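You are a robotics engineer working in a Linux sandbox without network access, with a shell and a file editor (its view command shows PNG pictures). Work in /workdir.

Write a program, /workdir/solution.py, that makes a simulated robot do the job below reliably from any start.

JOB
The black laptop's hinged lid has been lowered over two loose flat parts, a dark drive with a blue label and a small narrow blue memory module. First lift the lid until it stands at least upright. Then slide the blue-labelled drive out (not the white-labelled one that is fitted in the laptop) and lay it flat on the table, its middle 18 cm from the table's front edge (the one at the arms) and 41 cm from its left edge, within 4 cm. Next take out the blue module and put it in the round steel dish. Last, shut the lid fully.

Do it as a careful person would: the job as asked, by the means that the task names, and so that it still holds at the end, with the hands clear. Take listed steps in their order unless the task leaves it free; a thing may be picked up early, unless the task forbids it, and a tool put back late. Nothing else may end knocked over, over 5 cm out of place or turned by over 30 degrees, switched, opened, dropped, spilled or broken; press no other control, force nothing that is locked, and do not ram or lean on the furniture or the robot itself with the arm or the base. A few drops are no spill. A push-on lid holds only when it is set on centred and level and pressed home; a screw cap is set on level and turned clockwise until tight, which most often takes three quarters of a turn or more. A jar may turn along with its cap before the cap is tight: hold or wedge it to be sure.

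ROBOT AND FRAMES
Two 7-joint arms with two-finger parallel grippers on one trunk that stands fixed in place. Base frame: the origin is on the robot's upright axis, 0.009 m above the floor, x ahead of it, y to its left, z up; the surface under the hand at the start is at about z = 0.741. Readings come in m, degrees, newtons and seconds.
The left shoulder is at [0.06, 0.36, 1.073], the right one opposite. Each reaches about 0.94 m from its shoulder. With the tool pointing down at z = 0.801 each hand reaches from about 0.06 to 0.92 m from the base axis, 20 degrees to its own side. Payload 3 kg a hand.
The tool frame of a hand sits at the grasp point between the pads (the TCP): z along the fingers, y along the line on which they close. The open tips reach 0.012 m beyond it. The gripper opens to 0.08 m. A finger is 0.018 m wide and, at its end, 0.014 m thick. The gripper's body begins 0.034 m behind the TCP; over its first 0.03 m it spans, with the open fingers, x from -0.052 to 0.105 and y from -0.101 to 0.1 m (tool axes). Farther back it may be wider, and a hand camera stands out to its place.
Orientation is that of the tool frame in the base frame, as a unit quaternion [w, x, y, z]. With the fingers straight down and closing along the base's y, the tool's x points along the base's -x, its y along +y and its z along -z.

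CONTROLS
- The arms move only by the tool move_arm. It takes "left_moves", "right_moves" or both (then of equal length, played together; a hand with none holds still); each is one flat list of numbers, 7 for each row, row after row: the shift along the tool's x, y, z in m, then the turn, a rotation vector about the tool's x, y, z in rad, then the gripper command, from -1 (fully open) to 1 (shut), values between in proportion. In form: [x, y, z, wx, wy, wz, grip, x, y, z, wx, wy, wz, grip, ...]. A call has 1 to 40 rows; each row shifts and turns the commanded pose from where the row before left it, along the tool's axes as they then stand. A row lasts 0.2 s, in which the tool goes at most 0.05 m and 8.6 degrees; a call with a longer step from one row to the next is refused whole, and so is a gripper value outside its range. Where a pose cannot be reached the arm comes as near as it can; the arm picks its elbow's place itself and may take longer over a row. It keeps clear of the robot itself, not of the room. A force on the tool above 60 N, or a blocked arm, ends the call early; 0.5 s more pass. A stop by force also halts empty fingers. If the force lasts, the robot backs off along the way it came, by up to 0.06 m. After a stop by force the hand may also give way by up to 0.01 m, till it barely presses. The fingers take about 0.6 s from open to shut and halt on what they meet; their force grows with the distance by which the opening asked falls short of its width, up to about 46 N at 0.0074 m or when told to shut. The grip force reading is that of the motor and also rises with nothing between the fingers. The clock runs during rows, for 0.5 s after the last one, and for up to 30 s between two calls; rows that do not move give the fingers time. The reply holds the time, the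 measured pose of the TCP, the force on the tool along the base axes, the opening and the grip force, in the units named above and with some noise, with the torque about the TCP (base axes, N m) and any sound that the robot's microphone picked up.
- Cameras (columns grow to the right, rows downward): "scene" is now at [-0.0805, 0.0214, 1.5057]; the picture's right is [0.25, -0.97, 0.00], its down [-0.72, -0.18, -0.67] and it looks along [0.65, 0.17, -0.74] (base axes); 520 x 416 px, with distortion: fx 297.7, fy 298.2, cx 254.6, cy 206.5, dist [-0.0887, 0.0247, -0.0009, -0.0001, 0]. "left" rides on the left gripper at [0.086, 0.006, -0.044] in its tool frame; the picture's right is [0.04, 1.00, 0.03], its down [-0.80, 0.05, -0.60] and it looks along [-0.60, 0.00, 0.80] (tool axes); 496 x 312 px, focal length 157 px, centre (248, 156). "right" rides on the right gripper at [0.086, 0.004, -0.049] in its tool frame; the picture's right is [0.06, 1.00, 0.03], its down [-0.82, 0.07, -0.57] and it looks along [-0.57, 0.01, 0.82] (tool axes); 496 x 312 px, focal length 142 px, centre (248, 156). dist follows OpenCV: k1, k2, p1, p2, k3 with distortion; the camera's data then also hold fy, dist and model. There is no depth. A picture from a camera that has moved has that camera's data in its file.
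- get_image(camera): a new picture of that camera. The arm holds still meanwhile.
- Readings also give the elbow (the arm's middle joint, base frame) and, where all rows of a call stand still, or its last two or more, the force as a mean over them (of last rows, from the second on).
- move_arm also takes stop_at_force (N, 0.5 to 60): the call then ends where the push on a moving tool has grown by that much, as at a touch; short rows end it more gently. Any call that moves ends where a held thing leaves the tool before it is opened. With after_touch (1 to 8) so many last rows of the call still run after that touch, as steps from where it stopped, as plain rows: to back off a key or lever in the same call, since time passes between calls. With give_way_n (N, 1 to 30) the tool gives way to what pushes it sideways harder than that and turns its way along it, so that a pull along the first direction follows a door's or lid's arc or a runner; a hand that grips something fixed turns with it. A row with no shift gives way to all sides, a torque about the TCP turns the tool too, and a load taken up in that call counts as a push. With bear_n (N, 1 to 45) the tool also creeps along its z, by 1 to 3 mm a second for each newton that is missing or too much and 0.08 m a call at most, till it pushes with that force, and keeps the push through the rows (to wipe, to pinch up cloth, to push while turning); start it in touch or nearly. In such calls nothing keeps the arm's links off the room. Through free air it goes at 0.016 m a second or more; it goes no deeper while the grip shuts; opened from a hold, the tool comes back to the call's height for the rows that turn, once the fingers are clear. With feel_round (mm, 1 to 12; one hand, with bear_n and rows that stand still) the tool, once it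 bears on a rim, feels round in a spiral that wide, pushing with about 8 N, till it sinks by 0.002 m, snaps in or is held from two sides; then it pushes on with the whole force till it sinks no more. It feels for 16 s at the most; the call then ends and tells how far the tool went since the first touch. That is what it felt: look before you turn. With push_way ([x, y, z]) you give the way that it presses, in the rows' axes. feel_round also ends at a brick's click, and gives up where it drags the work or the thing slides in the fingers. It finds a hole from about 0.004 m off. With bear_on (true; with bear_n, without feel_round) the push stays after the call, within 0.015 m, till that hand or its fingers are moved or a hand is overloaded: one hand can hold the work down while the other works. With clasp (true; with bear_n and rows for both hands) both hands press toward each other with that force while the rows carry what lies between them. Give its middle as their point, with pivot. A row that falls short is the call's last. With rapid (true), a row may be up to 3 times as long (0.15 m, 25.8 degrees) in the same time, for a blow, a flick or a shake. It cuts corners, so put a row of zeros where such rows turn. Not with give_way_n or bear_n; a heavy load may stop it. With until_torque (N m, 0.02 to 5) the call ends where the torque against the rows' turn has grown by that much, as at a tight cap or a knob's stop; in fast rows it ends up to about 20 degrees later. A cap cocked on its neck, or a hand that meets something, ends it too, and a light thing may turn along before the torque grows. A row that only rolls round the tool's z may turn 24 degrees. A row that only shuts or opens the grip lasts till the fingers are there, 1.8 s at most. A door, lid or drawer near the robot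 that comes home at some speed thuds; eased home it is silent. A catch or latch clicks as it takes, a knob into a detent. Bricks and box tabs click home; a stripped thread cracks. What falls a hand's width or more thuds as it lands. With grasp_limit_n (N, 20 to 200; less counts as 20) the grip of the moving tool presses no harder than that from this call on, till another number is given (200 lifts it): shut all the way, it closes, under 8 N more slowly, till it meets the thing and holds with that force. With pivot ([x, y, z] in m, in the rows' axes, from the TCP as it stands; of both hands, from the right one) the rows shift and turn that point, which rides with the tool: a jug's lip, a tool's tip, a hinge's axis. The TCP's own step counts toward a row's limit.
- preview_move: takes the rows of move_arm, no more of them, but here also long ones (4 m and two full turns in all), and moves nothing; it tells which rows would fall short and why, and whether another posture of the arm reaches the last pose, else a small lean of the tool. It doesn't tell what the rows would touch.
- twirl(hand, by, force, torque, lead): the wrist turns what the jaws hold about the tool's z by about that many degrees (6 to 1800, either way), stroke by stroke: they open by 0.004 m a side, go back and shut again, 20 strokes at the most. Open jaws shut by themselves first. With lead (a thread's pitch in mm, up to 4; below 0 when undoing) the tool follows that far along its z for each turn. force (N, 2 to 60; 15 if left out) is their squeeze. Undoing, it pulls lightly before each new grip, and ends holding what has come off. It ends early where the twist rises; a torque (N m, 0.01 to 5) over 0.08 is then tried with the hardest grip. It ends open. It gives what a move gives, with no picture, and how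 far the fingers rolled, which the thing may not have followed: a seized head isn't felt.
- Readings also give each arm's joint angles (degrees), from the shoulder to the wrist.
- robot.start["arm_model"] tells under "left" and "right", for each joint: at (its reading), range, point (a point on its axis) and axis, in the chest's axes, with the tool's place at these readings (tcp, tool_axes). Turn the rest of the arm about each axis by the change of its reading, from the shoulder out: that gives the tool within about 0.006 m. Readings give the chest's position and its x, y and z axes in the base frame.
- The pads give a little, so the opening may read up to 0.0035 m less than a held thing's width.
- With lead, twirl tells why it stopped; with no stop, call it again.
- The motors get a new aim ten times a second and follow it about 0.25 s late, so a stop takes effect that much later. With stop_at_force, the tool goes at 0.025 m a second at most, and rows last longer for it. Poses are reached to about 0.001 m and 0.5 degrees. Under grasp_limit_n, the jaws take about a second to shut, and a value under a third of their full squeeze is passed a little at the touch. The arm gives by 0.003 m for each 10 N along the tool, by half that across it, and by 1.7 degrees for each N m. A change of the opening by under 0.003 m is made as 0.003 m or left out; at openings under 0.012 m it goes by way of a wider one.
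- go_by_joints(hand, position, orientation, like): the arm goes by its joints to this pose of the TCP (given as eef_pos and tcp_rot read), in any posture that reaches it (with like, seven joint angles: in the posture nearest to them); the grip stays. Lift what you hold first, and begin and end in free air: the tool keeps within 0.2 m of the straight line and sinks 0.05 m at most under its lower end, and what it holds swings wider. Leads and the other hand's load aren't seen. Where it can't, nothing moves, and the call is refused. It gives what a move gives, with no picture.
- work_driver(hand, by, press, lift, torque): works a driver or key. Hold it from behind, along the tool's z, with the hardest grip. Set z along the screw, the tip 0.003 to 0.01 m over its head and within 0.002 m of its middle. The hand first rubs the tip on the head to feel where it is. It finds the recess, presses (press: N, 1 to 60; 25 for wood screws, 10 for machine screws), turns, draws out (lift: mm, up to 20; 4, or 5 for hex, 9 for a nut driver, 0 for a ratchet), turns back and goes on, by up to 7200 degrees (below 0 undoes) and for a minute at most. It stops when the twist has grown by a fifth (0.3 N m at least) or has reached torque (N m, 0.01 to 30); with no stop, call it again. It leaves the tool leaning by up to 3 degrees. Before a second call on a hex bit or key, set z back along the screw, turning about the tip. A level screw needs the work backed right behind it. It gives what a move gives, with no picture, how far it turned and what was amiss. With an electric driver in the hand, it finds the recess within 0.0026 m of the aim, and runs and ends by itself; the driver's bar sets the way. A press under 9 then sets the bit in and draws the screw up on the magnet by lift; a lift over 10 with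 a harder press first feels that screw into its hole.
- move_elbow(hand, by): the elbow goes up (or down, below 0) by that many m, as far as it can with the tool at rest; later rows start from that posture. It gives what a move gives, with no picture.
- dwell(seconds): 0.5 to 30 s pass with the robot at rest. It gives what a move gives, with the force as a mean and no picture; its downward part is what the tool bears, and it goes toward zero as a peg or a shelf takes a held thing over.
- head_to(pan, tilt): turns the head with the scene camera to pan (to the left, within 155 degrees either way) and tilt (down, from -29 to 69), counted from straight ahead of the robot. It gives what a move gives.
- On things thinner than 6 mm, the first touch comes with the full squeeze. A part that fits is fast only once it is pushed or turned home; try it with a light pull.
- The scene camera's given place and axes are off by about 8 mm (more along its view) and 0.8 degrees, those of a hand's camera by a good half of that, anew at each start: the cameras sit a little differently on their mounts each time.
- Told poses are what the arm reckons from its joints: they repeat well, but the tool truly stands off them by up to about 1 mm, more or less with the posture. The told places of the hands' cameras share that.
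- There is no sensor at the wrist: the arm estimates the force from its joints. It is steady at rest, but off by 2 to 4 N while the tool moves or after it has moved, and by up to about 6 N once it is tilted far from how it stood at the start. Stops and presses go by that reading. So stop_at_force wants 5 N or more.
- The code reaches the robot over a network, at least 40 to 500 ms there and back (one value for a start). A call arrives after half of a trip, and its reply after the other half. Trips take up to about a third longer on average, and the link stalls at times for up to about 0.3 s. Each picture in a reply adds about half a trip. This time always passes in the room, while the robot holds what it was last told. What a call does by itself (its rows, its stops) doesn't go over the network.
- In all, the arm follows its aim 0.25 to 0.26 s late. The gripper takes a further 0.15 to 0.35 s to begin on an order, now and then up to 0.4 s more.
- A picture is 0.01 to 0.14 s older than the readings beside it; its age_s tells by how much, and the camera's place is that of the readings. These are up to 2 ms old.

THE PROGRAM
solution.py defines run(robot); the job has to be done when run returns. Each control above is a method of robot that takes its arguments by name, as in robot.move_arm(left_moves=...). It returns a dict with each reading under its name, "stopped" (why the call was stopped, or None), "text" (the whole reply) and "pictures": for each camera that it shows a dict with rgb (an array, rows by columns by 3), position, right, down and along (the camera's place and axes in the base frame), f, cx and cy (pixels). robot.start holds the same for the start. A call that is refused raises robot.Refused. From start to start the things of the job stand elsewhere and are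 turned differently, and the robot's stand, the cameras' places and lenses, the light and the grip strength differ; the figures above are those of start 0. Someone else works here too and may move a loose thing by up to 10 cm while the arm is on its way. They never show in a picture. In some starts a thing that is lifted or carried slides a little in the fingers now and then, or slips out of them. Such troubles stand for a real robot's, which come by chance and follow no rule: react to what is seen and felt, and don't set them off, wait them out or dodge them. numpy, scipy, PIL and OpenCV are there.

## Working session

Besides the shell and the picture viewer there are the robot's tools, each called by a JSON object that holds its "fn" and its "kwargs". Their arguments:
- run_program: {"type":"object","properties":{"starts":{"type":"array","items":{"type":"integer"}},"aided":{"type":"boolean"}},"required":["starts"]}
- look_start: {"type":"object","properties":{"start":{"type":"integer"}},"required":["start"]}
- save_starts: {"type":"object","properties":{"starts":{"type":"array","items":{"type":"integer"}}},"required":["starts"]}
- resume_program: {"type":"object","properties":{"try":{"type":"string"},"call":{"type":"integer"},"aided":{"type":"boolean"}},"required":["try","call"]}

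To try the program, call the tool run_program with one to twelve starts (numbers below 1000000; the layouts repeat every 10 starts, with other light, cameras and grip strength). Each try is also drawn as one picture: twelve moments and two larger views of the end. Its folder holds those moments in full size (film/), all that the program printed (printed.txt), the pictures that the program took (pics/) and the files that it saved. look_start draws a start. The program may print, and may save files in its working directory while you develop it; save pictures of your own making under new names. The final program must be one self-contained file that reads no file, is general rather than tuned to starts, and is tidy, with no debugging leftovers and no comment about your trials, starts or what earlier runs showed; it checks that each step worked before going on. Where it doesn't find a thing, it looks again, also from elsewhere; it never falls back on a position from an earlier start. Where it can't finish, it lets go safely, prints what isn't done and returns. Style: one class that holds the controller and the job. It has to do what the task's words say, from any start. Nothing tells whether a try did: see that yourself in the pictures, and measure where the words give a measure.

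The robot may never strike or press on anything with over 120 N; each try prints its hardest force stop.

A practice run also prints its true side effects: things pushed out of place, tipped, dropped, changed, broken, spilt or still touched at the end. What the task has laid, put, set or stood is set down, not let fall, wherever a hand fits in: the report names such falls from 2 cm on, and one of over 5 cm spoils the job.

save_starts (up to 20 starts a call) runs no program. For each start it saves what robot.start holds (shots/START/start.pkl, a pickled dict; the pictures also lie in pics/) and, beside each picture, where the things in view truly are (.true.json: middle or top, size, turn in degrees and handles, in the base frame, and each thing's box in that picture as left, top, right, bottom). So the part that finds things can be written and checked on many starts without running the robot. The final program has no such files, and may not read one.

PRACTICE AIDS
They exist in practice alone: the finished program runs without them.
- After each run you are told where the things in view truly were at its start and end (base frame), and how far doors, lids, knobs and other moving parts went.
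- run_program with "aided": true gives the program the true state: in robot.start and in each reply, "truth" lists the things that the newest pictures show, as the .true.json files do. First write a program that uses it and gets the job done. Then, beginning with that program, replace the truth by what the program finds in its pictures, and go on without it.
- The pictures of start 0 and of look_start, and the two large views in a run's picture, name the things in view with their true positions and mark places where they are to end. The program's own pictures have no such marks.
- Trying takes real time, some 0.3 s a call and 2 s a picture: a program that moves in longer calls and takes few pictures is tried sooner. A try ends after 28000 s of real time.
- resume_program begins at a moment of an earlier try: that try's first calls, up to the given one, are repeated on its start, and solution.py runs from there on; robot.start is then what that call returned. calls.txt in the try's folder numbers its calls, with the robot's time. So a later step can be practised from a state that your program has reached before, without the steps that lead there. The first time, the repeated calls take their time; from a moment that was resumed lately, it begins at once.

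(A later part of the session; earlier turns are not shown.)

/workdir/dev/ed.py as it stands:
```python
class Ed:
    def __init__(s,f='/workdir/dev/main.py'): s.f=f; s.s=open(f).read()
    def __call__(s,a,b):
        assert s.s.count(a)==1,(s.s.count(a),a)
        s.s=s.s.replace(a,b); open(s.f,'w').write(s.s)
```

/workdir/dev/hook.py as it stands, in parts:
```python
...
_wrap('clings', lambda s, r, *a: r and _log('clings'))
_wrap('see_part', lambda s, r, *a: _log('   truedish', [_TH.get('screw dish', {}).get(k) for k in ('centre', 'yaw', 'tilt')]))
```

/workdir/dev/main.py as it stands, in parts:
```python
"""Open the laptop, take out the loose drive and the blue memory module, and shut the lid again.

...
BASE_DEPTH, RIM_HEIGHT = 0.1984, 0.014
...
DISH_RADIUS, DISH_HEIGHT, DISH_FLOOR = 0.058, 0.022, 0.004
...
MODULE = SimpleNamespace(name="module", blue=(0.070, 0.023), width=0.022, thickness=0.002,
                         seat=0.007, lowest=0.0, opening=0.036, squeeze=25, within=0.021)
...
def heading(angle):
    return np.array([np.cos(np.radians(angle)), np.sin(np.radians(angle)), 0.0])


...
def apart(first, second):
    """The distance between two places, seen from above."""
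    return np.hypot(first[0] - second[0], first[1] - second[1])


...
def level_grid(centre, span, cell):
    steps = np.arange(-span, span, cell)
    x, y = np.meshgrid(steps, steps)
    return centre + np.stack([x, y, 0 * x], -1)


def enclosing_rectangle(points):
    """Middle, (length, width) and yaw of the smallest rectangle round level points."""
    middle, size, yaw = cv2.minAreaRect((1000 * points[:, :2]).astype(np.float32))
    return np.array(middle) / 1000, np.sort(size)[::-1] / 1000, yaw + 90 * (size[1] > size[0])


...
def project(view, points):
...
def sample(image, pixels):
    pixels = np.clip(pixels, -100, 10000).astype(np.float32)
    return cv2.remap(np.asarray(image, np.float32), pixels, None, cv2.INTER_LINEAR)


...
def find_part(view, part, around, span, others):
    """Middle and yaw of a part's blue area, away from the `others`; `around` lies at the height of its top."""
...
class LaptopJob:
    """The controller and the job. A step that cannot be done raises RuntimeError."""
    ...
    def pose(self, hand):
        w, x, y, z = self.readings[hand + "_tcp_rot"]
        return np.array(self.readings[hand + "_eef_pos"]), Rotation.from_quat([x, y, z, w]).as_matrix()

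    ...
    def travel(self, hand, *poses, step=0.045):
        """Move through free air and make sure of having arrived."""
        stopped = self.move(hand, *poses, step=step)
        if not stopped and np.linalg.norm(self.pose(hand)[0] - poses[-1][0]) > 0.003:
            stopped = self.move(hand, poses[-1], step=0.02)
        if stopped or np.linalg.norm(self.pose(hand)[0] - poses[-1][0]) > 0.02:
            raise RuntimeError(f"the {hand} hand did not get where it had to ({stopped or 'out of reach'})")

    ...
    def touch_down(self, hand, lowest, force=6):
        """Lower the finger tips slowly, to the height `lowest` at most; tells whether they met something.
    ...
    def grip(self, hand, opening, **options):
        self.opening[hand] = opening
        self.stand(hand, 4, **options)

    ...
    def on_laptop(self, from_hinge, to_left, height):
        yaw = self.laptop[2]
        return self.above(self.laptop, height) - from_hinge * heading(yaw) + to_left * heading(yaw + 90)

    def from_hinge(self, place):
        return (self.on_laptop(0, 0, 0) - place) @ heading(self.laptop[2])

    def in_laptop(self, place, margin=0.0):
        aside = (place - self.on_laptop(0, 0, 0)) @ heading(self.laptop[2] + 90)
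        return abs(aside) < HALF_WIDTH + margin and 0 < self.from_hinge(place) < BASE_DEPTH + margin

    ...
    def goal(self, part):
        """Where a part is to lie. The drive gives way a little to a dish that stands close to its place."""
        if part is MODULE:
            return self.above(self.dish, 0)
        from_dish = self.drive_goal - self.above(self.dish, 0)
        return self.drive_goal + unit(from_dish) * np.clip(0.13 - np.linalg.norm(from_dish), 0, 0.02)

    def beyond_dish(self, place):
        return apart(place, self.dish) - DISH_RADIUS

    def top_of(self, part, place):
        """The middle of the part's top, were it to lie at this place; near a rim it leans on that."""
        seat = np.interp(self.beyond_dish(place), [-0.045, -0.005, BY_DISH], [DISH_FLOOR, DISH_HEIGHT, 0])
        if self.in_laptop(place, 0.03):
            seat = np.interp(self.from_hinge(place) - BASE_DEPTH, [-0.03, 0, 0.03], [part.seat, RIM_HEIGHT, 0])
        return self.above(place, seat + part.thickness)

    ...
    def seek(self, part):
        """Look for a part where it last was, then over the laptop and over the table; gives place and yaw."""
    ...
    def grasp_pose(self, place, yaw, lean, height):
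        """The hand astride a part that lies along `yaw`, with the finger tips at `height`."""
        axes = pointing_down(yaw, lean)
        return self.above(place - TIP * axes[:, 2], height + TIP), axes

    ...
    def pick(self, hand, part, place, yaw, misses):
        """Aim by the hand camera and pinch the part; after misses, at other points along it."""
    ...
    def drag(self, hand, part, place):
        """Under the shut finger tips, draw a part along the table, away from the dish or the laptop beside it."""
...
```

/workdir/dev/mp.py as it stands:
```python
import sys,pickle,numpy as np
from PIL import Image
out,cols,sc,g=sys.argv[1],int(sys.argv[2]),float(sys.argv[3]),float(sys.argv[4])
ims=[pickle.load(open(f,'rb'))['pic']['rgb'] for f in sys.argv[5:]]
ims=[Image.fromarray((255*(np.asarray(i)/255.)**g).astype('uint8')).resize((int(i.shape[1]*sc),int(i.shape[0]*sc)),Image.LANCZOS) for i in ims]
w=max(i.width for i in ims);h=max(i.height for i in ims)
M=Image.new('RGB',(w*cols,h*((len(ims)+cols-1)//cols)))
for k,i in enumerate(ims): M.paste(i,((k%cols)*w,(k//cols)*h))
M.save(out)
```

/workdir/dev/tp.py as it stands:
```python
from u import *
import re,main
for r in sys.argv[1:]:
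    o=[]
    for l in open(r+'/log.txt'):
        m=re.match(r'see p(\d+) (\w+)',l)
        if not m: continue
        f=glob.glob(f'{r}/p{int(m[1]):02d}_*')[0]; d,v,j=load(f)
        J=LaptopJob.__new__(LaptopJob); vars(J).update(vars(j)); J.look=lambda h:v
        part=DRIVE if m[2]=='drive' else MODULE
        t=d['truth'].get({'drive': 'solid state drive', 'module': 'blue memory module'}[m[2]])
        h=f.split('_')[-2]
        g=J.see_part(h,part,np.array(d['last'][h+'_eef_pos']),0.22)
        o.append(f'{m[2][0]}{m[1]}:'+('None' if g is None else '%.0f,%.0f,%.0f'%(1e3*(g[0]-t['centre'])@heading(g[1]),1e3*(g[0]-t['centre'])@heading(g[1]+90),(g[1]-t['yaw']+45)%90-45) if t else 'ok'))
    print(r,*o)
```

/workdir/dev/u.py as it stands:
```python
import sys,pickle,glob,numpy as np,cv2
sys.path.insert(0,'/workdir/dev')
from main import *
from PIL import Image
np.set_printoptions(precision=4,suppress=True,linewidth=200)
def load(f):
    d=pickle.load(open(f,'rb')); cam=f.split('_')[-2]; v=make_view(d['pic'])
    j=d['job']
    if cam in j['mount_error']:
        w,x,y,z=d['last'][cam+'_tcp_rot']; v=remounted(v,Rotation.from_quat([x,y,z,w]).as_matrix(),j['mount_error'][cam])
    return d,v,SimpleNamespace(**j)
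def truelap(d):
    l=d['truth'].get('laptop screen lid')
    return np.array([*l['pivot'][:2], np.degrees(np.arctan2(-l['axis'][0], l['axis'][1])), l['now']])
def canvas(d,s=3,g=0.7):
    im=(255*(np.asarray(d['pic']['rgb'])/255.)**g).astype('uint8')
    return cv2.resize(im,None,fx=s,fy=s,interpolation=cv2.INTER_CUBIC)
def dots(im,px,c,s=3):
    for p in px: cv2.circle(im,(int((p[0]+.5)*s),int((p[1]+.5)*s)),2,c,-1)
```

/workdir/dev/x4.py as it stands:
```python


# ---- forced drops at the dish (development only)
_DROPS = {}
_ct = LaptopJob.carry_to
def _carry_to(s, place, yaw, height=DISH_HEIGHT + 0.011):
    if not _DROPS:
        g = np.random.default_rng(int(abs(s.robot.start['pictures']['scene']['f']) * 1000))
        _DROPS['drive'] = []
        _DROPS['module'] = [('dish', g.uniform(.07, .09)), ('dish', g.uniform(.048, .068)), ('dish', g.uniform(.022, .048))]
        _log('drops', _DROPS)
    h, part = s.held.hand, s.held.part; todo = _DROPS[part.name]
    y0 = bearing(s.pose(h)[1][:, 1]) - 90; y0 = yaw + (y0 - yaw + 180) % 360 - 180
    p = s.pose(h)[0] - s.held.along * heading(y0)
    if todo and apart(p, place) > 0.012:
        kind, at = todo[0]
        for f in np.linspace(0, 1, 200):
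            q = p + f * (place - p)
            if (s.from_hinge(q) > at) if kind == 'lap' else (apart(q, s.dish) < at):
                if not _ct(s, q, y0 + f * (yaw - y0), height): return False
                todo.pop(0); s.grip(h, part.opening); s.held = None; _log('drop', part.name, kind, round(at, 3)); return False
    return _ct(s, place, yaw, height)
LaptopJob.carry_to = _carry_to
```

```bash
cd /workdir; python dev/sm.py runs/022_*; for s in 63 66 68; do echo == $s; grep "^see\|^drop \|^pick\|^drag\|truedish" runs/022_start$s/log.txt | awk '/drop module dish/{f=1} f' | tr -d '\n' | sed 's/see p/\np/g; s/array//g; s/module//g; s/dish \[[^]]*\]   true//g; s/, /,/g' | head -20 | cut -c1-230; echo; done
```

```text
60: Il13 pin11.8 sw2N sw8N Il100 pkl10.6 ok pkl7.7 DROP(dish0.087) SLIP pkl-0.1 DROP(dish0.054) SLIP pkl10.3 DROP(dish0.042) SLIP pkl15.5 ok Il100 pin5.4 sw4N Il7 shut16.3 Il-3(e[-1.6, 1.8, 0.3, -2.8] p26)
61: Il15 pin12.0 sw3N sw9N Il100 pkr11.2 ok pkl7.8 DROP(dish0.072) SLIP pkl-0.3 DROP(dish0.063) SLIP pkl-0.2 DROP(dish0.028) SLIP pkl22.1 ok Il101 pin5.4 sw1N Il10 shut15.0 Il-1
63: Ir13 pin12.5 sw2N sw3N Ir99(e[-4.0, -5.2, -0.5, -2.4] p6) pkr12.1 SLIP pkr0.1 ok lean5 pkl9.4 DROP(dish0.081) SLIP pkl0.6 DROP(dish0.058) SLIP no-m(p18) no-m(p19) no-m(p20) no-m(p21) no-m(p22) pkl0.6 DROP(dish0.036) SLIP pkl12.2FAIL(w0.0361) no-m(p27) no-m(p28) no-m(p29) no-m(p30) no-m(p31) no-m(p32) no-m(p33) no-m(p34) no-m(p35)
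66: Il14 pin12.3 sw2N sw4N Il99(e[-6.5, 1.2, 0.3, -0.9] p6) pkr13.1 ok pkl7.9 DROP(dish0.078) SLIP pkl0.0 DROP(dish0.054) SLIP pkl0.0 DROP(dish0.03) SLIP pkl13.3 ok pkl22.5 ok Il100(e[-6.3, 1.5, 0.4, -1.0] p27) pin5.5 sw4N Il9 shut11.5 Il-1
68: Il15 pin15.7 sw5N sw2N Il96 pkr10.0 ok pkl7.7 DROP(dish0.086) SLIP pkl-0.5 DROP(dish0.065) SLIP pkl0.0FAIL(w0.036) pkl-0.4 DROP(dish0.034) SLIP pkl11.9 ok no-m(p24) no-m(p25) no-m(p26) no-m(p27) no-m(p28) Il96 pin5.4 sw5N Il13(sh0.62 p32) shut1.4 Il-1
69: Il15 pin12.0 sw4N sw5N Il100 pkr11.4 ok lean5 pkl8.2 DROP(dish0.078) SLIP pkl-0.6 DROP(dish0.063) SLIP no-m(p16) no-m(p17) no-m(p18) no-m(p19) no-m(p20) pkl-0.4 DROP(dish0.044) SLIP pkl13.8FAIL(w0.0361) pkl-0.3 ok Il101 pin5.5 sw3N Il12(e[-2.8, -2.2, -0.2, 2.5] p32) shut12.8 Il-0
== 63
drop  dish 0.081
p16  (([0.5468,0.1014,0.7542]),167.4) [[0.548,0.102,0.749],167.0,0] dish [None,None,None]
p17  (([0.5471,0.1019,0.7536]),167.7) [[0.548,0.102,0.749],167.0,0] dish [None,None,None]pick left True tip0.6 [-0.6,0.8,-0.1] 0.0209drop  dish 0.058
p18  None [[0.538,0.097,0.761],178.0,21] dish [None,None,None]
p19  None [[0.538,0.097,0.761],178.0,21] dish [None,None,None]
p20  None [[0.538,0.097,0.761],178.0,21] dish [None,None,None]
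p21  None [[0.538,0.097,0.761],178.0,21] dish [None,None,None]
p22  None [[0.538,0.097,0.761],178.0,21] dish [None,None,None]
p23  (([0.5353,0.0978,0.7591]),176.8) [[0.538,0.097,0.761],178.0,21] dish [None,None,None]
p24  (([0.5342,0.0963,0.7599]),177.1) [[0.538,0.097,0.761],178.0,21] dish [None,None,None]pick left True tip0.6 [-1.1,1.7,0.8] 0.022drop  dish 0.036
p25  (([0.4816,0.1032,0.7592]),0.5) [[0.479,0.105,0.763],-179.0,17] dish [None,None,None]
p26  (([0.4816,0.1032,0.7603]),180.0) [[0.479,0.105,0.763],-179.0,17] dish [None,None,None]pick left False tip12.2 [-1.5,2.1,0.7] 0.0361
p27  None [[0.555,0.103,0.749],-178.0,0] dish [None,None,None]
p28  None [[0.555,0.103,0.749],-178.0,0] dish [None,None,None]
p29  None [[0.555,0.103,0.749],-178.0,0] dish [None,None,None]
p30  None [[0.555,0.103,0.749],-178.0,0] dish [None,None,None]
p31  None [[0.555,0.103,0.749],-178.0,0] dish [None,None,None]
p32  None [[0.555,0.103,0.749],-178.0,0] dish [None,None,None]
p33  None [[0.555,0.103,0.749],-178.0,0] dish [None,None,None]
p34  None [[0.555,0.103,0.749],-178.0,0] dish [None,None,None]

== 66
drop  dish 0.078
p14  (([0.4785,0.0676,0.7695]),3.3) [[0.481,0.069,0.769],6.0,21] dish [None,None,None]
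p15  (([0.4777,0.0675,0.7697]),3.0) [[0.481,0.069,0.769],6.0,21] dish [None,None,None]pick left True tip0.0 [0.7,1.4,-0.5] 0.0211drop  dish 0.054
p16  (([0.4692,0.0539,0.7701]),31.7) [[0.471,0.052,0.757],32.0,0] dish [None,None,None]
p17  (([0.4692,0.0518,0.7696]),31.6) [[0.471,0.052,0.757],32.0,0] dish [None,None,None]pick left True tip0.0 [0.5,3.6,-1.6] 0.0211drop  dish 0.03
p18  (([0.432 ,0.0793,0.7691]),1.6) [[0.429,0.078,0.771],2.0,18] dish [None,None,None]
p19  (([0.4321,0.0791,0.7703]),1.1) [[0.429,0.078,0.771],2.0,18] dish [None,None,None]pick left True tip13.3 [0.8,1.4,1.0] 0.0211
p22  (([0.4211,0.091 ,0.7686]),163.3) [[0.418,0.091,0.771],-16.0,17] dish [None,None,None]
p23  (([0.4218,0.0913,0.7684]),163.5) [[0.418,0.091,0.771],-16.0,17] dish [None,None,None]pick left True tip22.5 [0.6,2.7,-0.2] 0.0211
p26  (([0.3936,0.1056,0.7618]),152.2) [[0.392,0.105,0.761],-26.0,0] dish [None,None,None]
p31 drive (([ 0.4817,-0.092 , 0.7628]),175.8) [[0.483,-0.092,0.759],86.0,0] dish [None,None,None]
p32  (([0.3932,0.1056,0.7618]),152.4) [[0.392,0.105,0.761],-26.0,0] dish [None,None,None]

== 68
drop  dish 0.086
p14  (([0.5314,0.1681,0.7549]),160.3) [[0.534,0.168,0.748],159.0,0] dish [None,None,None]
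p15  (([0.5317,0.1676,0.7553]),159.6) [[0.534,0.168,0.748],159.0,0] dish [None,None,None]pick left True tip-0.5 [0.6,-0.5,1.0] 0.021drop  dish 0.065
p16  (([0.5191,0.1795,0.7627]),154.4) [[0.524,0.18,0.761],160.0,23] dish [None,None,None]
p17  (([0.5191,0.1793,0.7632]),154.0) [[0.524,0.18,0.761],160.0,23] dish [None,None,None]pick left False tip0.0 [0.0,0.1,1.3] 0.036
p18  (([0.5179,0.1176,0.7491]),2.6) [[0.518,0.117,0.748],-178.0,0] dish [None,None,None]
p19  (([0.5156,0.1158,0.7491]),180.0) [[0.518,0.117,0.748],-178.0,0] dish [None,None,None]pick left True tip-0.4 [0.5,-1.2,1.1] 0.021drop  dish 0.034
p20  (([0.4766,0.1948,0.7641]),138.9) [[0.477,0.198,0.763],136.0,19] dish [None,None,None]
p21  (([0.4768,0.1952,0.7639]),139.2) [[0.477,0.198,0.763],136.0,19] dish [None,None,None]pick left True tip11.9 [-0.6,0.3,2.3] 0.021
p24  None [[0.463,0.245,0.752],122.0,0] dish [None,None,None]
p25  None [[0.463,0.245,0.752],122.0,0] dish [None,None,None]
p26  None [[0.463,0.245,0.752],122.0,0] dish [None,None,None]
p27  None [[0.463,0.245,0.752],122.0,0] dish [None,None,None]
p28  None [[0.463,0.245,0.752],122.0,0] dish [None,None,None]
p29  (([0.464 ,0.2364,0.7531]),124.2) [[0.463,0.245,0.752],122.0,0] dish [None,None,None]
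p34 drive (([ 0.49  ,-0.0764, 0.7541]),10.1) [[0.489,-0.077,0.75],-80.0,0] dish [None,None,None]
p35  (([0.4614,0.2438,0.7531]),123.7) [[0.463,0.245,0.752],122.0,0] dish [None,None,None]
```

```bash
cd /workdir; sed -i "s/_TH.get('screw dish', {})/_TH.get('steel screw dish', {})/" dev/hook.py; awk '/see p26/{f=1} f' runs/022_start63/log.txt | head -12 | cut -c1-200; echo; awk '/see p17/{f=1} f' runs/022_start68/log.txt | head -10 | cut -c1-200; echo;  awk '/see p19/{f=1} f' runs/022_start66/log.txt | head -24 | cut -c1-200;  python dev/mp.py dev/m.png 3 1.3 0.8 runs/022_start63/p{18,26,27,33,34}_*pkl runs/022_start68/p{17,24,29}_*pkl runs/022_start69/p16_*pkl
```

```text
see p26 module (array([0.4816, 0.1032, 0.7603]), 180.0) [[0.479, 0.105, 0.763], -179.0, 17] dish [0.4546 0.1034]
   truedish [None, None, None]
 t252.0 l p[0.4998 0.1027 0.7853] tip25.3 F[-0.5, 0.4, 1.0] w0.0361  
 t253.9 l p[0.5013 0.1023 0.7831] tip23.1 F[0.2, 0.9, 2.4] w0.0361 stop_at_force TOUCH 
 t257.0 l p[0.5008 0.1028 0.7726] tip12.6 F[-1.9, 2.0, 2.7] w0.0357 stop_at_force TOUCH 
 t258.4 l p[0.5003 0.1026 0.7727] tip12.7 F[-1.3, 2.4, 2.1] w0.0357 stop_at_force TOUCH 
 t261.4 l p[0.4999 0.1029 0.7722] tip12.2 F[-1.5, 2.2, 0.7] w0.0 grasp_limit_n  
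 t263.1 l p[0.4999 0.1029 0.7722] tip12.2 F[-1.5, 2.1, 0.7] w0.0361  
pick left False tip12.2 [-1.5, 2.1, 0.7] 0.0361
 t264.3 l p[0.5    0.1035 0.8295] tip69.5 F[-1.7, 1.6, -1.5] w0.0361  
 t265.9 l p[0.5344 0.0873 0.8485] tip88.5 F[-1.1, 2.6, 1.8] w0.0802  
see p27 module None [[0.555, 0.103, 0.749], -178.0, 0] dish [0.4726 0.1014]

see p17 module (array([0.5191, 0.1793, 0.7632]), 154.0) [[0.524, 0.18, 0.761], 160.0, 23] dish [0.4686 0.2279]
   truedish [None, None, None]
 t222.2 l p[0.5323 0.1728 0.785 ] tip25.9 F[0.6, 1.2, 1.1] w0.036  
 t227.9 l p[0.5326 0.1724 0.759 ] tip-0.1 F[-0.2, -0.3, 1.8] w0.036 stop_at_force TOUCH 
 t229.4 l p[0.5325 0.1723 0.759 ] tip-0.1 F[-0.3, -0.2, 2.2] w0.036 stop_at_force TOUCH 
 t232.8 l p[0.5324 0.1721 0.7591] tip0.0 F[0.0, -0.1, 1.5] w0.0 grasp_limit_n  
 t234.8 l p[0.5324 0.1721 0.7591] tip0.0 F[0.0, 0.1, 1.3] w0.036  
pick left False tip0.0 [0.0, 0.1, 1.3] 0.036
 t236.5 l p[0.5325 0.1724 0.8292] tip70.1 F[0.7, -1.3, 0.9] w0.036  
 t238.5 l p[0.5745 0.1804 0.8467] tip87.6 F[-0.5, -0.3, 1.0] w0.08  

see p19 module (array([0.4321, 0.0791, 0.7703]), 1.1) [[0.429, 0.078, 0.771], 2.0, 18] dish [0.4024 0.0914]
   truedish [None, None, None]
 t211.9 l p[0.4505 0.0797 0.794 ] tip26.2 F[1.1, 1.2, -0.9] w0.0352  
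 t213.9 l p[0.4512 0.0788 0.79  ] tip22.2 F[1.3, 0.8, -0.4] w0.0352 stop_at_force TOUCH 
 t216.6 l p[0.4509 0.0788 0.7814] tip13.6 F[2.4, 2.1, 1.8] w0.0352 stop_at_force TOUCH 
 t218.0 l p[0.4509 0.0787 0.7811] tip13.3 F[1.6, 1.6, 1.8] w0.0352 stop_at_force TOUCH 
 t220.2 l p[0.4509 0.0787 0.7811] tip13.3 F[0.8, 1.4, 1.0] w0.0211 grasp_limit_n  
pick left True tip13.3 [0.8, 1.4, 1.0] 0.0211
 t221.2 l p[0.449  0.0797 0.8006] tip32.8 F[1.3, 1.2, -1.0] w0.0211  
 t222.5 l p[0.4192 0.0851 0.801 ] tip33.2 F[1.9, 0.8, -1.5] w0.0211  
 t223.5 l p[0.4157 0.0906 0.8013] tip33.5 F[0.9, -0.3, -0.1] w0.0211  
carry left True tip33.5 [0.9, -0.3, -0.1] 0.0211
 t226.9 l p[0.415  0.0894 0.7885] tip20.7 F[1.4, 1.6, -0.2] w0.0211 stop_at_force TOUCH 
 t228.2 l p[0.4151 0.0894 0.7883] tip20.5 F[0.9, 1.5, -0.4] w0.0211 stop_at_force TOUCH 
 t229.1 l p[0.4155 0.0894 0.7893] tip21.5 F[1.2, 1.6, -1.7] w0.0211  
 t230.9 l p[0.4155 0.0894 0.7893] tip21.5 F[1.2, 1.5, -2.5] w0.0359  
 t232.3 l p[0.4153 0.0907 0.854 ] tip86.2 F[0.1, 1.3, -2.2] w0.0359  
 t233.3 l p[0.4154 0.0902 0.8378] tip70.0 F[1.4, 1.8, -1.1] w0.0359  
 t235.5 l p[0.4685 0.1082 0.8551] tip87.3 F[0.3, 1.3, -1.7] w0.0799  
see p22 module (array([0.4211, 0.091 , 0.7686]), 163.3) [[0.418, 0.091, 0.771], -16.0, 17] dish [0.3964 0.1034]
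   truedish [None, None, None]
 t237.6 l p[0.4205 0.0911 0.8661] tip98.3 F[1.3, 1.2, -0.7] w0.04  
lean_to_reach left 0 tip98.3 [1.3, 1.2, -0.7] 0.04
 t239.3 l p[0.4732 0.1083 0.8552] tip87.4 F[0.5, 0.9, -1.2] w0.0355  
```

View /workdir/dev/m.png

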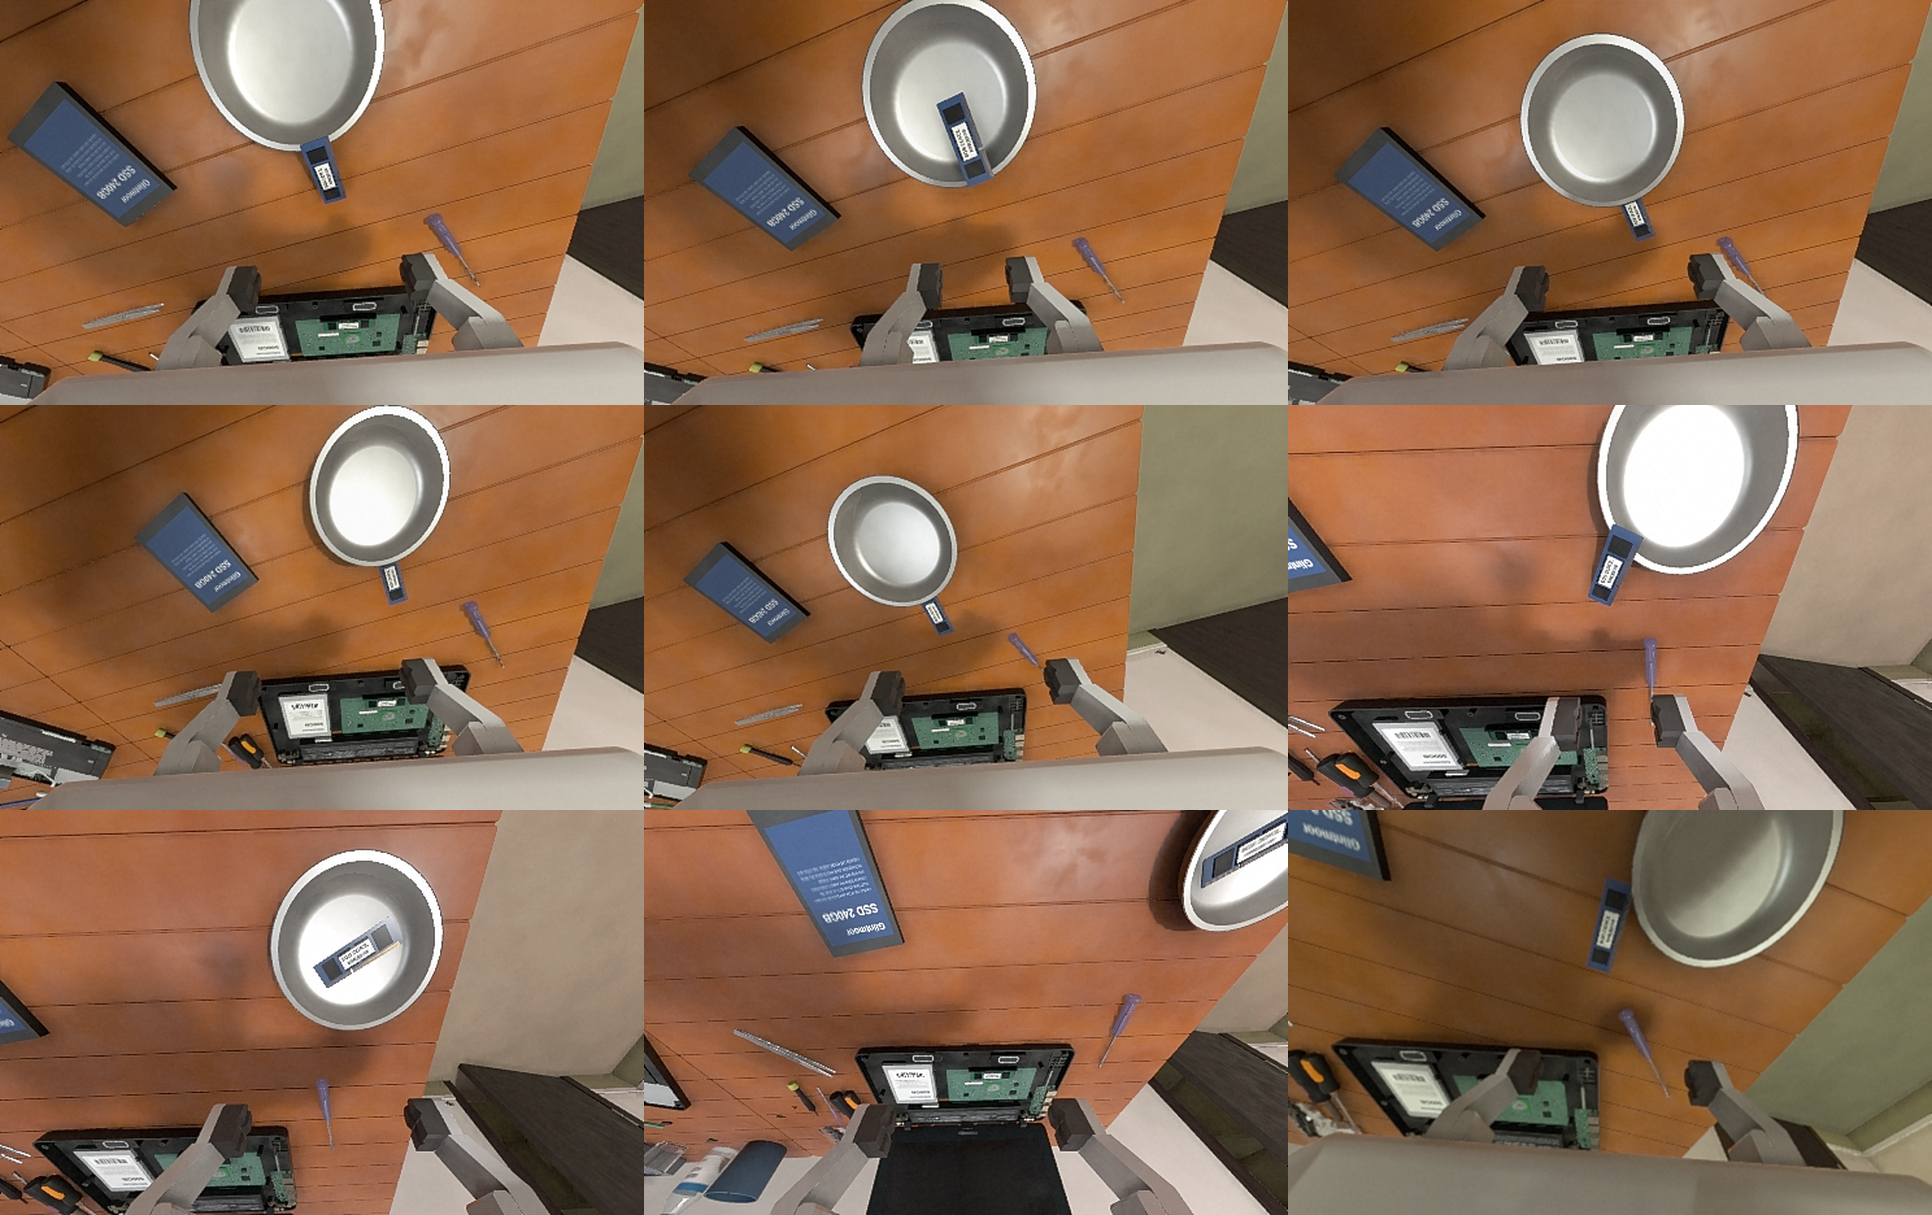

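```bash
cd /workdir/dev; cat > dbg2.py <<'EOF'
from u import *
import main
tiles=[]
for f in sys.argv[1:]:
    d,v,j=load(f); t=d['truth']['blue memory module']; c=np.array(t['centre'])
    patch=level_grid(c,0.06,0.0005); px=project(v,patch)
    rgb=np.stack([sample(d['pic']['rgb'][...,k],px) for k in range(3)],-1)
    b=sample(v.blueness,px); bo=ndimage.grey_opening(b,4)
    print(f[-32:], 'cam',(v.place-c).round(3), 'white',round(v.white), [ (l,enclosing_rectangle(patch[bo>l])[1].round(3)) for l in (.2,.15,.1,.06) if bo.max()>l], find_part(v,MODULE,c,0.1,[]), j.seen_at)
    g=lambda x: np.repeat(np.clip(x/0.3*255,0,255)[...,None],3,2)
    tiles.append(np.hstack([rgb,g(b),g(bo)]))
Image.fromarray(np.vstack(tiles).astype('uint8')).save('m.png')
EOF
python dbg2.py ../runs/022_start63/p18_*pkl ../runs/022_start69/p16_*pkl ../runs/022_start68/p24_*pkl
```

```text
/runs/022_start63/p18_left_x.pkl cam [-0.054  0.014  0.159] white 204 [(0.2, array([0.052, 0.02 ])), (0.15, array([0.053, 0.022])), (0.1, array([0.054, 0.023])), (0.06, array([0.055, 0.023]))] (array([0.534 , 0.0975, 0.761 ]), 180.0) {'drive': array([ 0.4628, -0.08  ,  0.755 ]), 'module': array([0.5126, 0.1016, 0.7934])}
/runs/022_start69/p16_left_x.pkl cam [-0.019  0.009  0.168] white 154 [(0.2, array([0.063, 0.015])), (0.15, array([0.064, 0.017])), (0.1, array([0.065, 0.018])), (0.06, array([0.066, 0.019]))] (array([0.5502, 0.0713, 0.744 ]), 174.42780303955078) {'drive': array([ 0.4933, -0.1285,  0.7504]), 'module': array([0.5533, 0.0822, 0.7886])}
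/runs/022_start68/p24_left_x.pkl cam [-0.021 -0.031  0.149] white 187 [(0.15, array([0.017, 0.005])), (0.1, array([0.035, 0.018])), (0.06, array([0.05 , 0.019]))] None {'drive': array([ 0.4901, -0.0767,  0.7541]), 'module': array([0.4727, 0.2185, 0.792 ])}
```

View /workdir/dev/m.png

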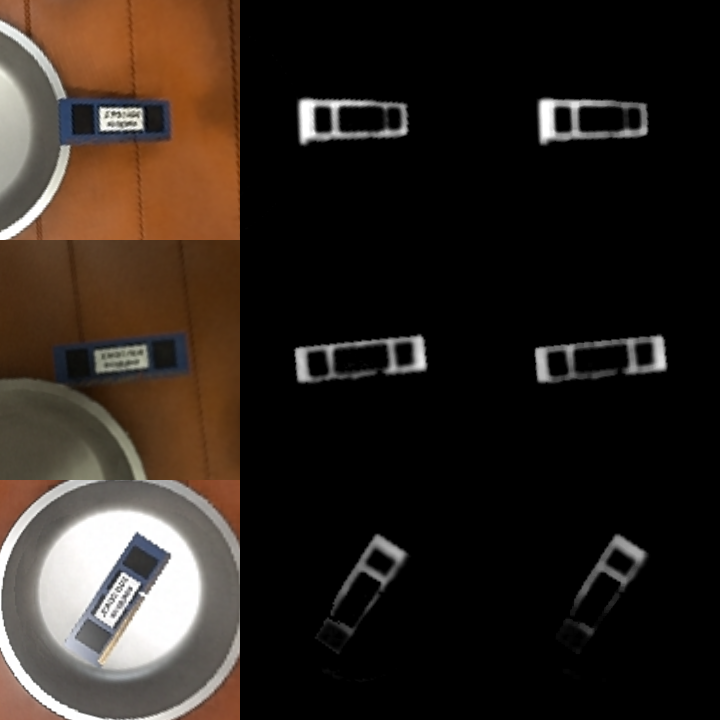

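```bash
cd /workdir; cat > /tmp/e2.py <<'EOF'
import sys; sys.path.insert(0,'/workdir/dev')
from ed import Ed
e=Ed()
e('''blue=(0.070, 0.023), width=0.022''','''blue=(0.068, 0.022), width=0.022''')
e('''ON_DISH, BY_DISH = 0.006, 0.042                     # a part this far beyond the rim rests on the dish, or may lean on it
''','')
e('''DISH_RADIUS, DISH_HEIGHT, DISH_FLOOR = 0.058, 0.022, 0.004
''','''DISH_RADIUS, DISH_HEIGHT, DISH_FLOOR = 0.058, 0.022, 0.004
BY_DISH = 0.1                                       # a part this close to the dish's middle may lean on its rim
''')
e('''    def beyond_dish(self, place):
        return apart(place, self.dish) - DISH_RADIUS

''','')
e('''np.interp(self.beyond_dish(place), [-0.045, -0.005, BY_DISH], [DISH_FLOOR, DISH_HEIGHT, 0])''',
  '''np.interp(apart(place, self.dish), [0.012, 0.04, BY_DISH], [DISH_FLOOR, 0.8 * DISH_HEIGHT, 0])''')
e('''        if self.beyond_dish(place) < BY_DISH:
            return self.clear''','''        if apart(place, self.dish) < BY_DISH:
            return self.clear''')
e('''            found = find_part(view, part, self.top_of(part, found[0]), 0.09, others)
''','''            found = find_part(view, part, self.top_of(part, found[0]), 0.09, others) or found
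''')
a=e.s.index('    def seek(self'); b=e.s.index('        for place, height in looks:')
e(e.s[a:b],'''    def seek(self, part):
        """Look for a part round where it last was, then over the laptop and the table; gives place and yaw."""
        def round_about(place, radius, height):
            return [(place + radius * heading(self.laptop[2] + way), height) for way in (0, -90, 90, 180)]

        last = self.seen_at.get(part.name)
        looks = [] if last is None else [(last, 0.08), *round_about(last, 0.06, 0.08)]
        looks += [(self.on_laptop(0.11, to_left, 0), 0.12) for to_left in (0, 0.07, -0.07)]
        looks += [(self.on_laptop(0.2, 0, 0), 0.08), (self.on_laptop(0.29, 0, 0), 0.15)]
        looks += round_about(self.goal(part), 0.09, 0.13)
''')
a=e.s.index('    def holds(self'); b=e.s.index('    def pick(')
e(e.s[a:b],'''    def dish_under(self, place, yaw, alongs, acrosses):
        """The greatest height of the dish, with a margin, under points along and across a line through a place."""
        radii = [apart(place + along * heading(yaw) + side * across * heading(yaw + 90), self.dish)
                 for along, across, side in product(alongs, acrosses, (-1, 1))]
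        return np.interp(radii, [0.038, 0.049, DISH_RADIUS + 0.004], [DISH_FLOOR, DISH_HEIGHT, DISH_HEIGHT], right=0).max()

    def dish_under_fingers(self, part, place, yaw):
        return self.dish_under(place, yaw, (-0.009, 0, 0.009), np.linspace(part.width / 2, part.opening / 2 + 0.014, 4))

    def holds(self, part, place, yaw):
        """How far along a part, from its middle, the fingers get down beside it: the choices, best first."""
        alongs = np.linspace(-0.5, 0.5, 15) * part.blue[0]
        ground = np.array([self.dish_under(place, yaw, [along], [0]) for along in alongs])
        middle, slope = min(((ground - slope * alongs).max(), slope) for slope in np.linspace(-0.7, 0.7, 29))

        def depth(along):
            point = place + along * heading(yaw)
            fingers = [point + side * (part.opening / 2 + 0.007) * heading(yaw + 90) for side in (-1, 1)]
            if not self.in_laptop(place, 0.02) and any(self.in_laptop(finger, 0.011) for finger in fingers):
                return -RIM_HEIGHT
            return min(middle + slope * along - self.dish_under_fingers(part, point, yaw), 0.004)

        choices = sorted((0, 0, -0.014, 0.014, -0.024, 0.024), key=depth, reverse=True)
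        return [along for along in choices if depth(along) > -0.001]

''')
e('''        may_lean = self.beyond_dish(place) < BY_DISH
''','''        may_lean = apart(place, self.dish) < BY_DISH
''')
a=e.s.index('        way_down = ['); b=e.s.index('        self.grip(hand, 0.0, grasp_limit_n')
e(e.s[a:b],'''        point = place + along * heading(yaw)
        self.travel(hand, *[self.grasp_pose(point, yaw, lean, height) for height in (0.045, 0.026)], step=0.01)
        lowest = part.lowest if self.in_laptop(place) else -0.006
        if self.dish_under_fingers(part, point, yaw) > DISH_FLOOR:      # pressed on its rim, the dish would tip
            lowest = self.dish_under_fingers(part, point, yaw) + 0.001
        self.touch_down(hand, lowest)
''')
e('''        if self.beyond_dish(place) < self.from_hinge(place) - BASE_DEPTH:''','''        if apart(place, self.dish) - DISH_RADIUS < self.from_hinge(place) - BASE_DEPTH:''')
e('''            if not self.holds(part, place, yaw):
                self.drag(hand, part, place)
''','''            if not self.holds(part, place, yaw):
                if part is MODULE and apart(place, self.dish) < 0.04:   # it lies inside, along the dish's wall
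                    return
                self.drag(hand, part, place)
''')
e('''        self.seen_at[held.part.name] = self.pose(held.hand)[0]
''','''        self.seen_at[held.part.name] = self.pose(held.hand)[0] - held.along * heading(yaw)
''')
EOF
python /tmp/e2.py; cd dev; cat > th.py <<'EOF'
from u import *
J=LaptopJob(SimpleNamespace(start={})); J.dish=np.array([.4,0,.76]); J.laptop=np.array([.9,0,0,100])
print('r\\yaw',*[f'{y:>16}' for y in (0,20,40,60,75,90)])
for r in np.arange(.022,.1,.004):
    print(round(r,3),*[f"{','.join(str(round(a*1e3)) for a in dict.fromkeys(J.holds(MODULE,np.array([.4+r,0,.74]),y))):>16}" for y in (0,20,40,60,75,90)])
EOF
python th.py; python tp.py ../runs/01[6-9]_* ../runs/020_* 2>&1 | tail -15
```

```text
r\yaw                0               20               40               60               75               90
0.022     -14,-24,0,24               24                                                                    
0.026       -14,-24,24               24               24                                                   
0.03       -24,-14,24               24               24               24                                  
0.034        -24,24,14               24               24               24               24                 
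0.038        24,-24,14            24,14            24,14               24               24  0,-14,14,-24,24
0.042            24,14            24,14            24,14            24,14          24,14,0  0,-14,14,-24,24
0.046            14,24            14,24            14,24            24,14  0,-14,14,-24,24  0,-14,14,-24,24
0.05  24,-24,0,-14,14  0,-14,14,-24,24  0,-14,14,-24,24  0,-14,14,-24,24  0,-14,14,-24,24  0,-14,14,-24,24
0.054  24,0,-14,14,-24  24,0,-14,14,-24  0,-14,14,-24,24  0,-14,14,-24,24  -14,-24,0,14,24  0,-14,14,-24,24
0.058  -14,14,-24,24,0     -14,-24,24,0  0,-14,14,-24,24  0,-14,14,-24,24  -14,-24,0,14,24  0,-14,14,-24,24
0.062  -14,14,-24,24,0  -14,14,-24,24,0     -14,-24,24,0        -14,-24,0        -14,-24,0        -14,-24,0
0.066    -14,14,-24,24    -14,14,-24,24       -24,24,-14          -24,-14                                  
0.07    14,-24,24,-14    14,-24,24,-14       -24,24,-14              -24                                  
0.074  0,14,-24,24,-14    14,-24,24,-14        14,24,-24                                                   
0.078      0,14,24,-24      0,14,24,-24        14,24,-24               24                                  
0.082      0,14,24,-24      0,14,24,-24            14,24               24                                  
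0.086  0,-14,14,24,-24          0,14,24            14,24            14,24               24                 
0.09      0,-14,14,24          0,14,24          0,14,24            14,24               24                 
0.094      0,-14,14,24      0,-14,14,24          0,14,24          0,14,24            14,24    -14,14,-24,24
0.098  0,-14,14,-24,24      0,-14,14,24          0,14,24          0,14,24  0,-14,14,-24,24  0,-14,14,-24,24
../runs/019_start33 d7:-0,-1,0 d8:0,-1,-0 d11:0,-0,-0 m12:-5,1,4 m13:-1,-0,-2 m16:-0,2,-3 d21:1,0,-0 m22:0,-0,-1
../runs/019_start39 d7:-0,-0,0 d8:1,1,1 d11:1,0,0 m12:-0,-1,-2 m13:-0,1,-0
../runs/019_start40 d7:1,-0,0 d8:-1,-1,1 d11:0,0,0 m12:0,-1,1 m13:0,1,1 m16:1,2,-1 d21:-0,-0,0 m22:1,1,-0
../runs/019_start42 d7:-1,-0,0 d8:0,-0,0 d11:-1,-1,0 m12:-2,-1,-1 m13:-1,-0,-1 m16:1,0,1 d21:-2,-1,0 m22:1,2,-1
../runs/019_start50 d8:1,0,1 d9:0,0,0 d12:0,0,-1 m13:1,1,-1 m14:1,-1,0 m17:1,1,-1 d22:-1,-0,-0 m23:1,1,-1
../runs/019_start52 d7:-0,-3,0 d8:1,-2,1 d11:0,-1,0 m12:-1,-1,-2 m13:-1,-0,-0 m16:1,4,-3 d21:-0,-0,0 m22:-0,4,-2
../runs/019_start59 d7:-1,-1,-1 d8:-1,-1,-1 d9:-2,-2,-1 d10:-2,-1,-0 d13:-1,-1,-1 m14:-1,1,-1 m15:1,2,-1 m16:4,-0,-4 m17:1,-3,-1 m20:0,2,0 d25:-1,-0,-1 m26:0,2,0
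../runs/020_start33 d7:0,-1,-0 d8:-2,-1,-0 d11:-0,-1,-1 m12:-4,-1,-1 m13:-4,2,1 m16:1,1,-3 d21:0,-0,-1 m22:-0,-0,-1
../runs/020_start44 d7:2,-0,0 d8:1,-0,0 d11:1,0,1 m12:1,-0,-2 m13:0,-1,-0 m16:None d21:1,0,1 m22:0,4,-2
../runs/020_start45 d7:-2,-2,1 d8:-0,1,1 d9:-2,-1,-1 d10:-2,0,0 d13:0,0,-1 m14:-2,-1,1 m15:2,1,1 m18:0,-1,0 d23:-0,-0,-0 m24:-0,-2,2
../runs/020_start46 d7:2,-4,-0 d8:0,-1,-0 d11:-2,0,-0 m12:0,1,-3 m13:-1,1,-1 m14:-2,-0,1 m15:-2,-0,-0 m16:-2,-0,-1 m17:-2,1,0 m20:1,1,2 d25:-2,0,-0 m26:1,1,1
../runs/020_start47 d8:0,-1,0 d9:-0,0,-0 d10:2,-0,-1 d11:1,1,-0 d14:-0,2,0 m15:0,2,4 m16:0,0,0 m18:1,0,1 d23:0,2,0 m24:1,-0,2
../runs/020_start48 d7:-2,1,0 d8:0,-0,-0 d11:1,-1,0 m12:2,4,5 m13:1,1,-0 m16:2,3,-3 d21:1,-0,-0 m22:2,3,-2
../runs/020_start51 d7:0,0,1 d8:1,0,0 d9:0,-0,-1 d10:1,0,-1 d13:-0,-1,-0 m14:1,-3,6 m15:-1,1,1 m16:-2,-0,-0 m17:-2,-0,1 m18:-1,-0,-0 m19:-1,-0,0 m22:0,-1,2 d27:-0,-1,0 m28:0,1,-0
../runs/020_start59 d7:0,-1,-1 d8:1,-1,-1 d11:-0,0,0 m12:-0,-3,4 m13:-1,-2,-0 m15:0,4,-4 d20:-0,0,0 m21:1,4,-1
```

```bash
cd /workdir; cat > /tmp/e3.py <<'EOF'
import sys; sys.path.insert(0,'/workdir/dev')
from ed import Ed
e=Ed()
e('''            return min(middle + slope * along - self.dish_under_fingers(part, point, yaw), 0.004)
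''','''            lowest = self.dish_under_fingers(part, point, yaw)
            return min(middle + slope * along - lowest, 0.004 if lowest <= DISH_FLOOR else 0.002)
''')
e('''        return np.interp(radii, [0.038, 0.049, DISH_RADIUS + 0.004], [DISH_FLOOR, DISH_HEIGHT, DISH_HEIGHT], right=0).max()
''','''        return np.interp(radii, *DISH_PROFILE, right=0).max()
''')
e('''BY_DISH = 0.1 ''','''DISH_PROFILE = (0.038, 0.049, 0.062), (DISH_FLOOR, DISH_HEIGHT, DISH_HEIGHT)      # radii, with a margin, and heights
BY_DISH = 0.1 ''')
e('''"""The greatest height of the dish, with a margin, under points''','''"""The greatest height of the dish under points''')
EOF
python /tmp/e3.py; (cd dev; python th.py | head -14); cat dev/main.py dev/hook.py dev/x4.py > solution.py; python -c "import solution"; awk 'length>120{print FILENAME": "FNR}' dev/main.py
cat > dev/dl.sh <<'EOF'
#!/bin/bash
for r in "$@"; do echo == $r; grep "^see\|^drop \|^pick\|^drag\|truedish" $r/log.txt | awk '/drop module dish/{f=1} f' | tr -d '\n' | sed 's/see p/\np/g; s/array//g; s/module//g; s/dish \[[^]]*\]   true//g; s/, /,/g; s/\(tip[-0-9.]*\) \[[^]]*\]/\1/g' | cut -c1-200; echo; done
EOF
chmod +x dev/dl.sh
```

```text
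r\yaw                0               20               40               60               75               90
0.022     -14,-24,0,24               24                                                                    
0.026       -24,-14,24               24               24                                                   
0.03       -24,-14,24               24               24               24                                  
0.034        -24,24,14               24               24               24               24                 
0.038        -24,24,14            24,14            24,14               24               24  0,-14,14,-24,24
0.042            24,14            24,14            24,14            24,14          24,14,0  0,-14,14,-24,24
0.046            14,24            14,24            14,24            14,24  0,-14,14,-24,24  0,-14,14,-24,24
0.05  24,-24,0,-14,14  0,-14,14,-24,24  0,-14,14,-24,24  0,-14,14,-24,24  0,-14,14,-24,24  0,-14,14,-24,24
0.054  24,0,-14,14,-24  24,0,-14,14,-24  0,-14,14,-24,24  0,-14,14,-24,24  0,-14,-24,14,24  0,-14,14,-24,24
0.058  14,24,-14,-24,0     24,-14,-24,0  0,-14,14,-24,24  0,-14,14,-24,24  -14,-24,0,14,24  0,-14,14,-24,24
0.062  14,24,-14,-24,0  14,24,-14,-24,0     24,-14,-24,0        -14,-24,0        -14,-24,0        -14,-24,0
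0.066    14,24,-14,-24    14,24,-14,-24       24,-14,-24          -14,-24                                  
0.07    14,24,-14,-24    14,24,-14,-24       24,-24,-14              -24                                  
```

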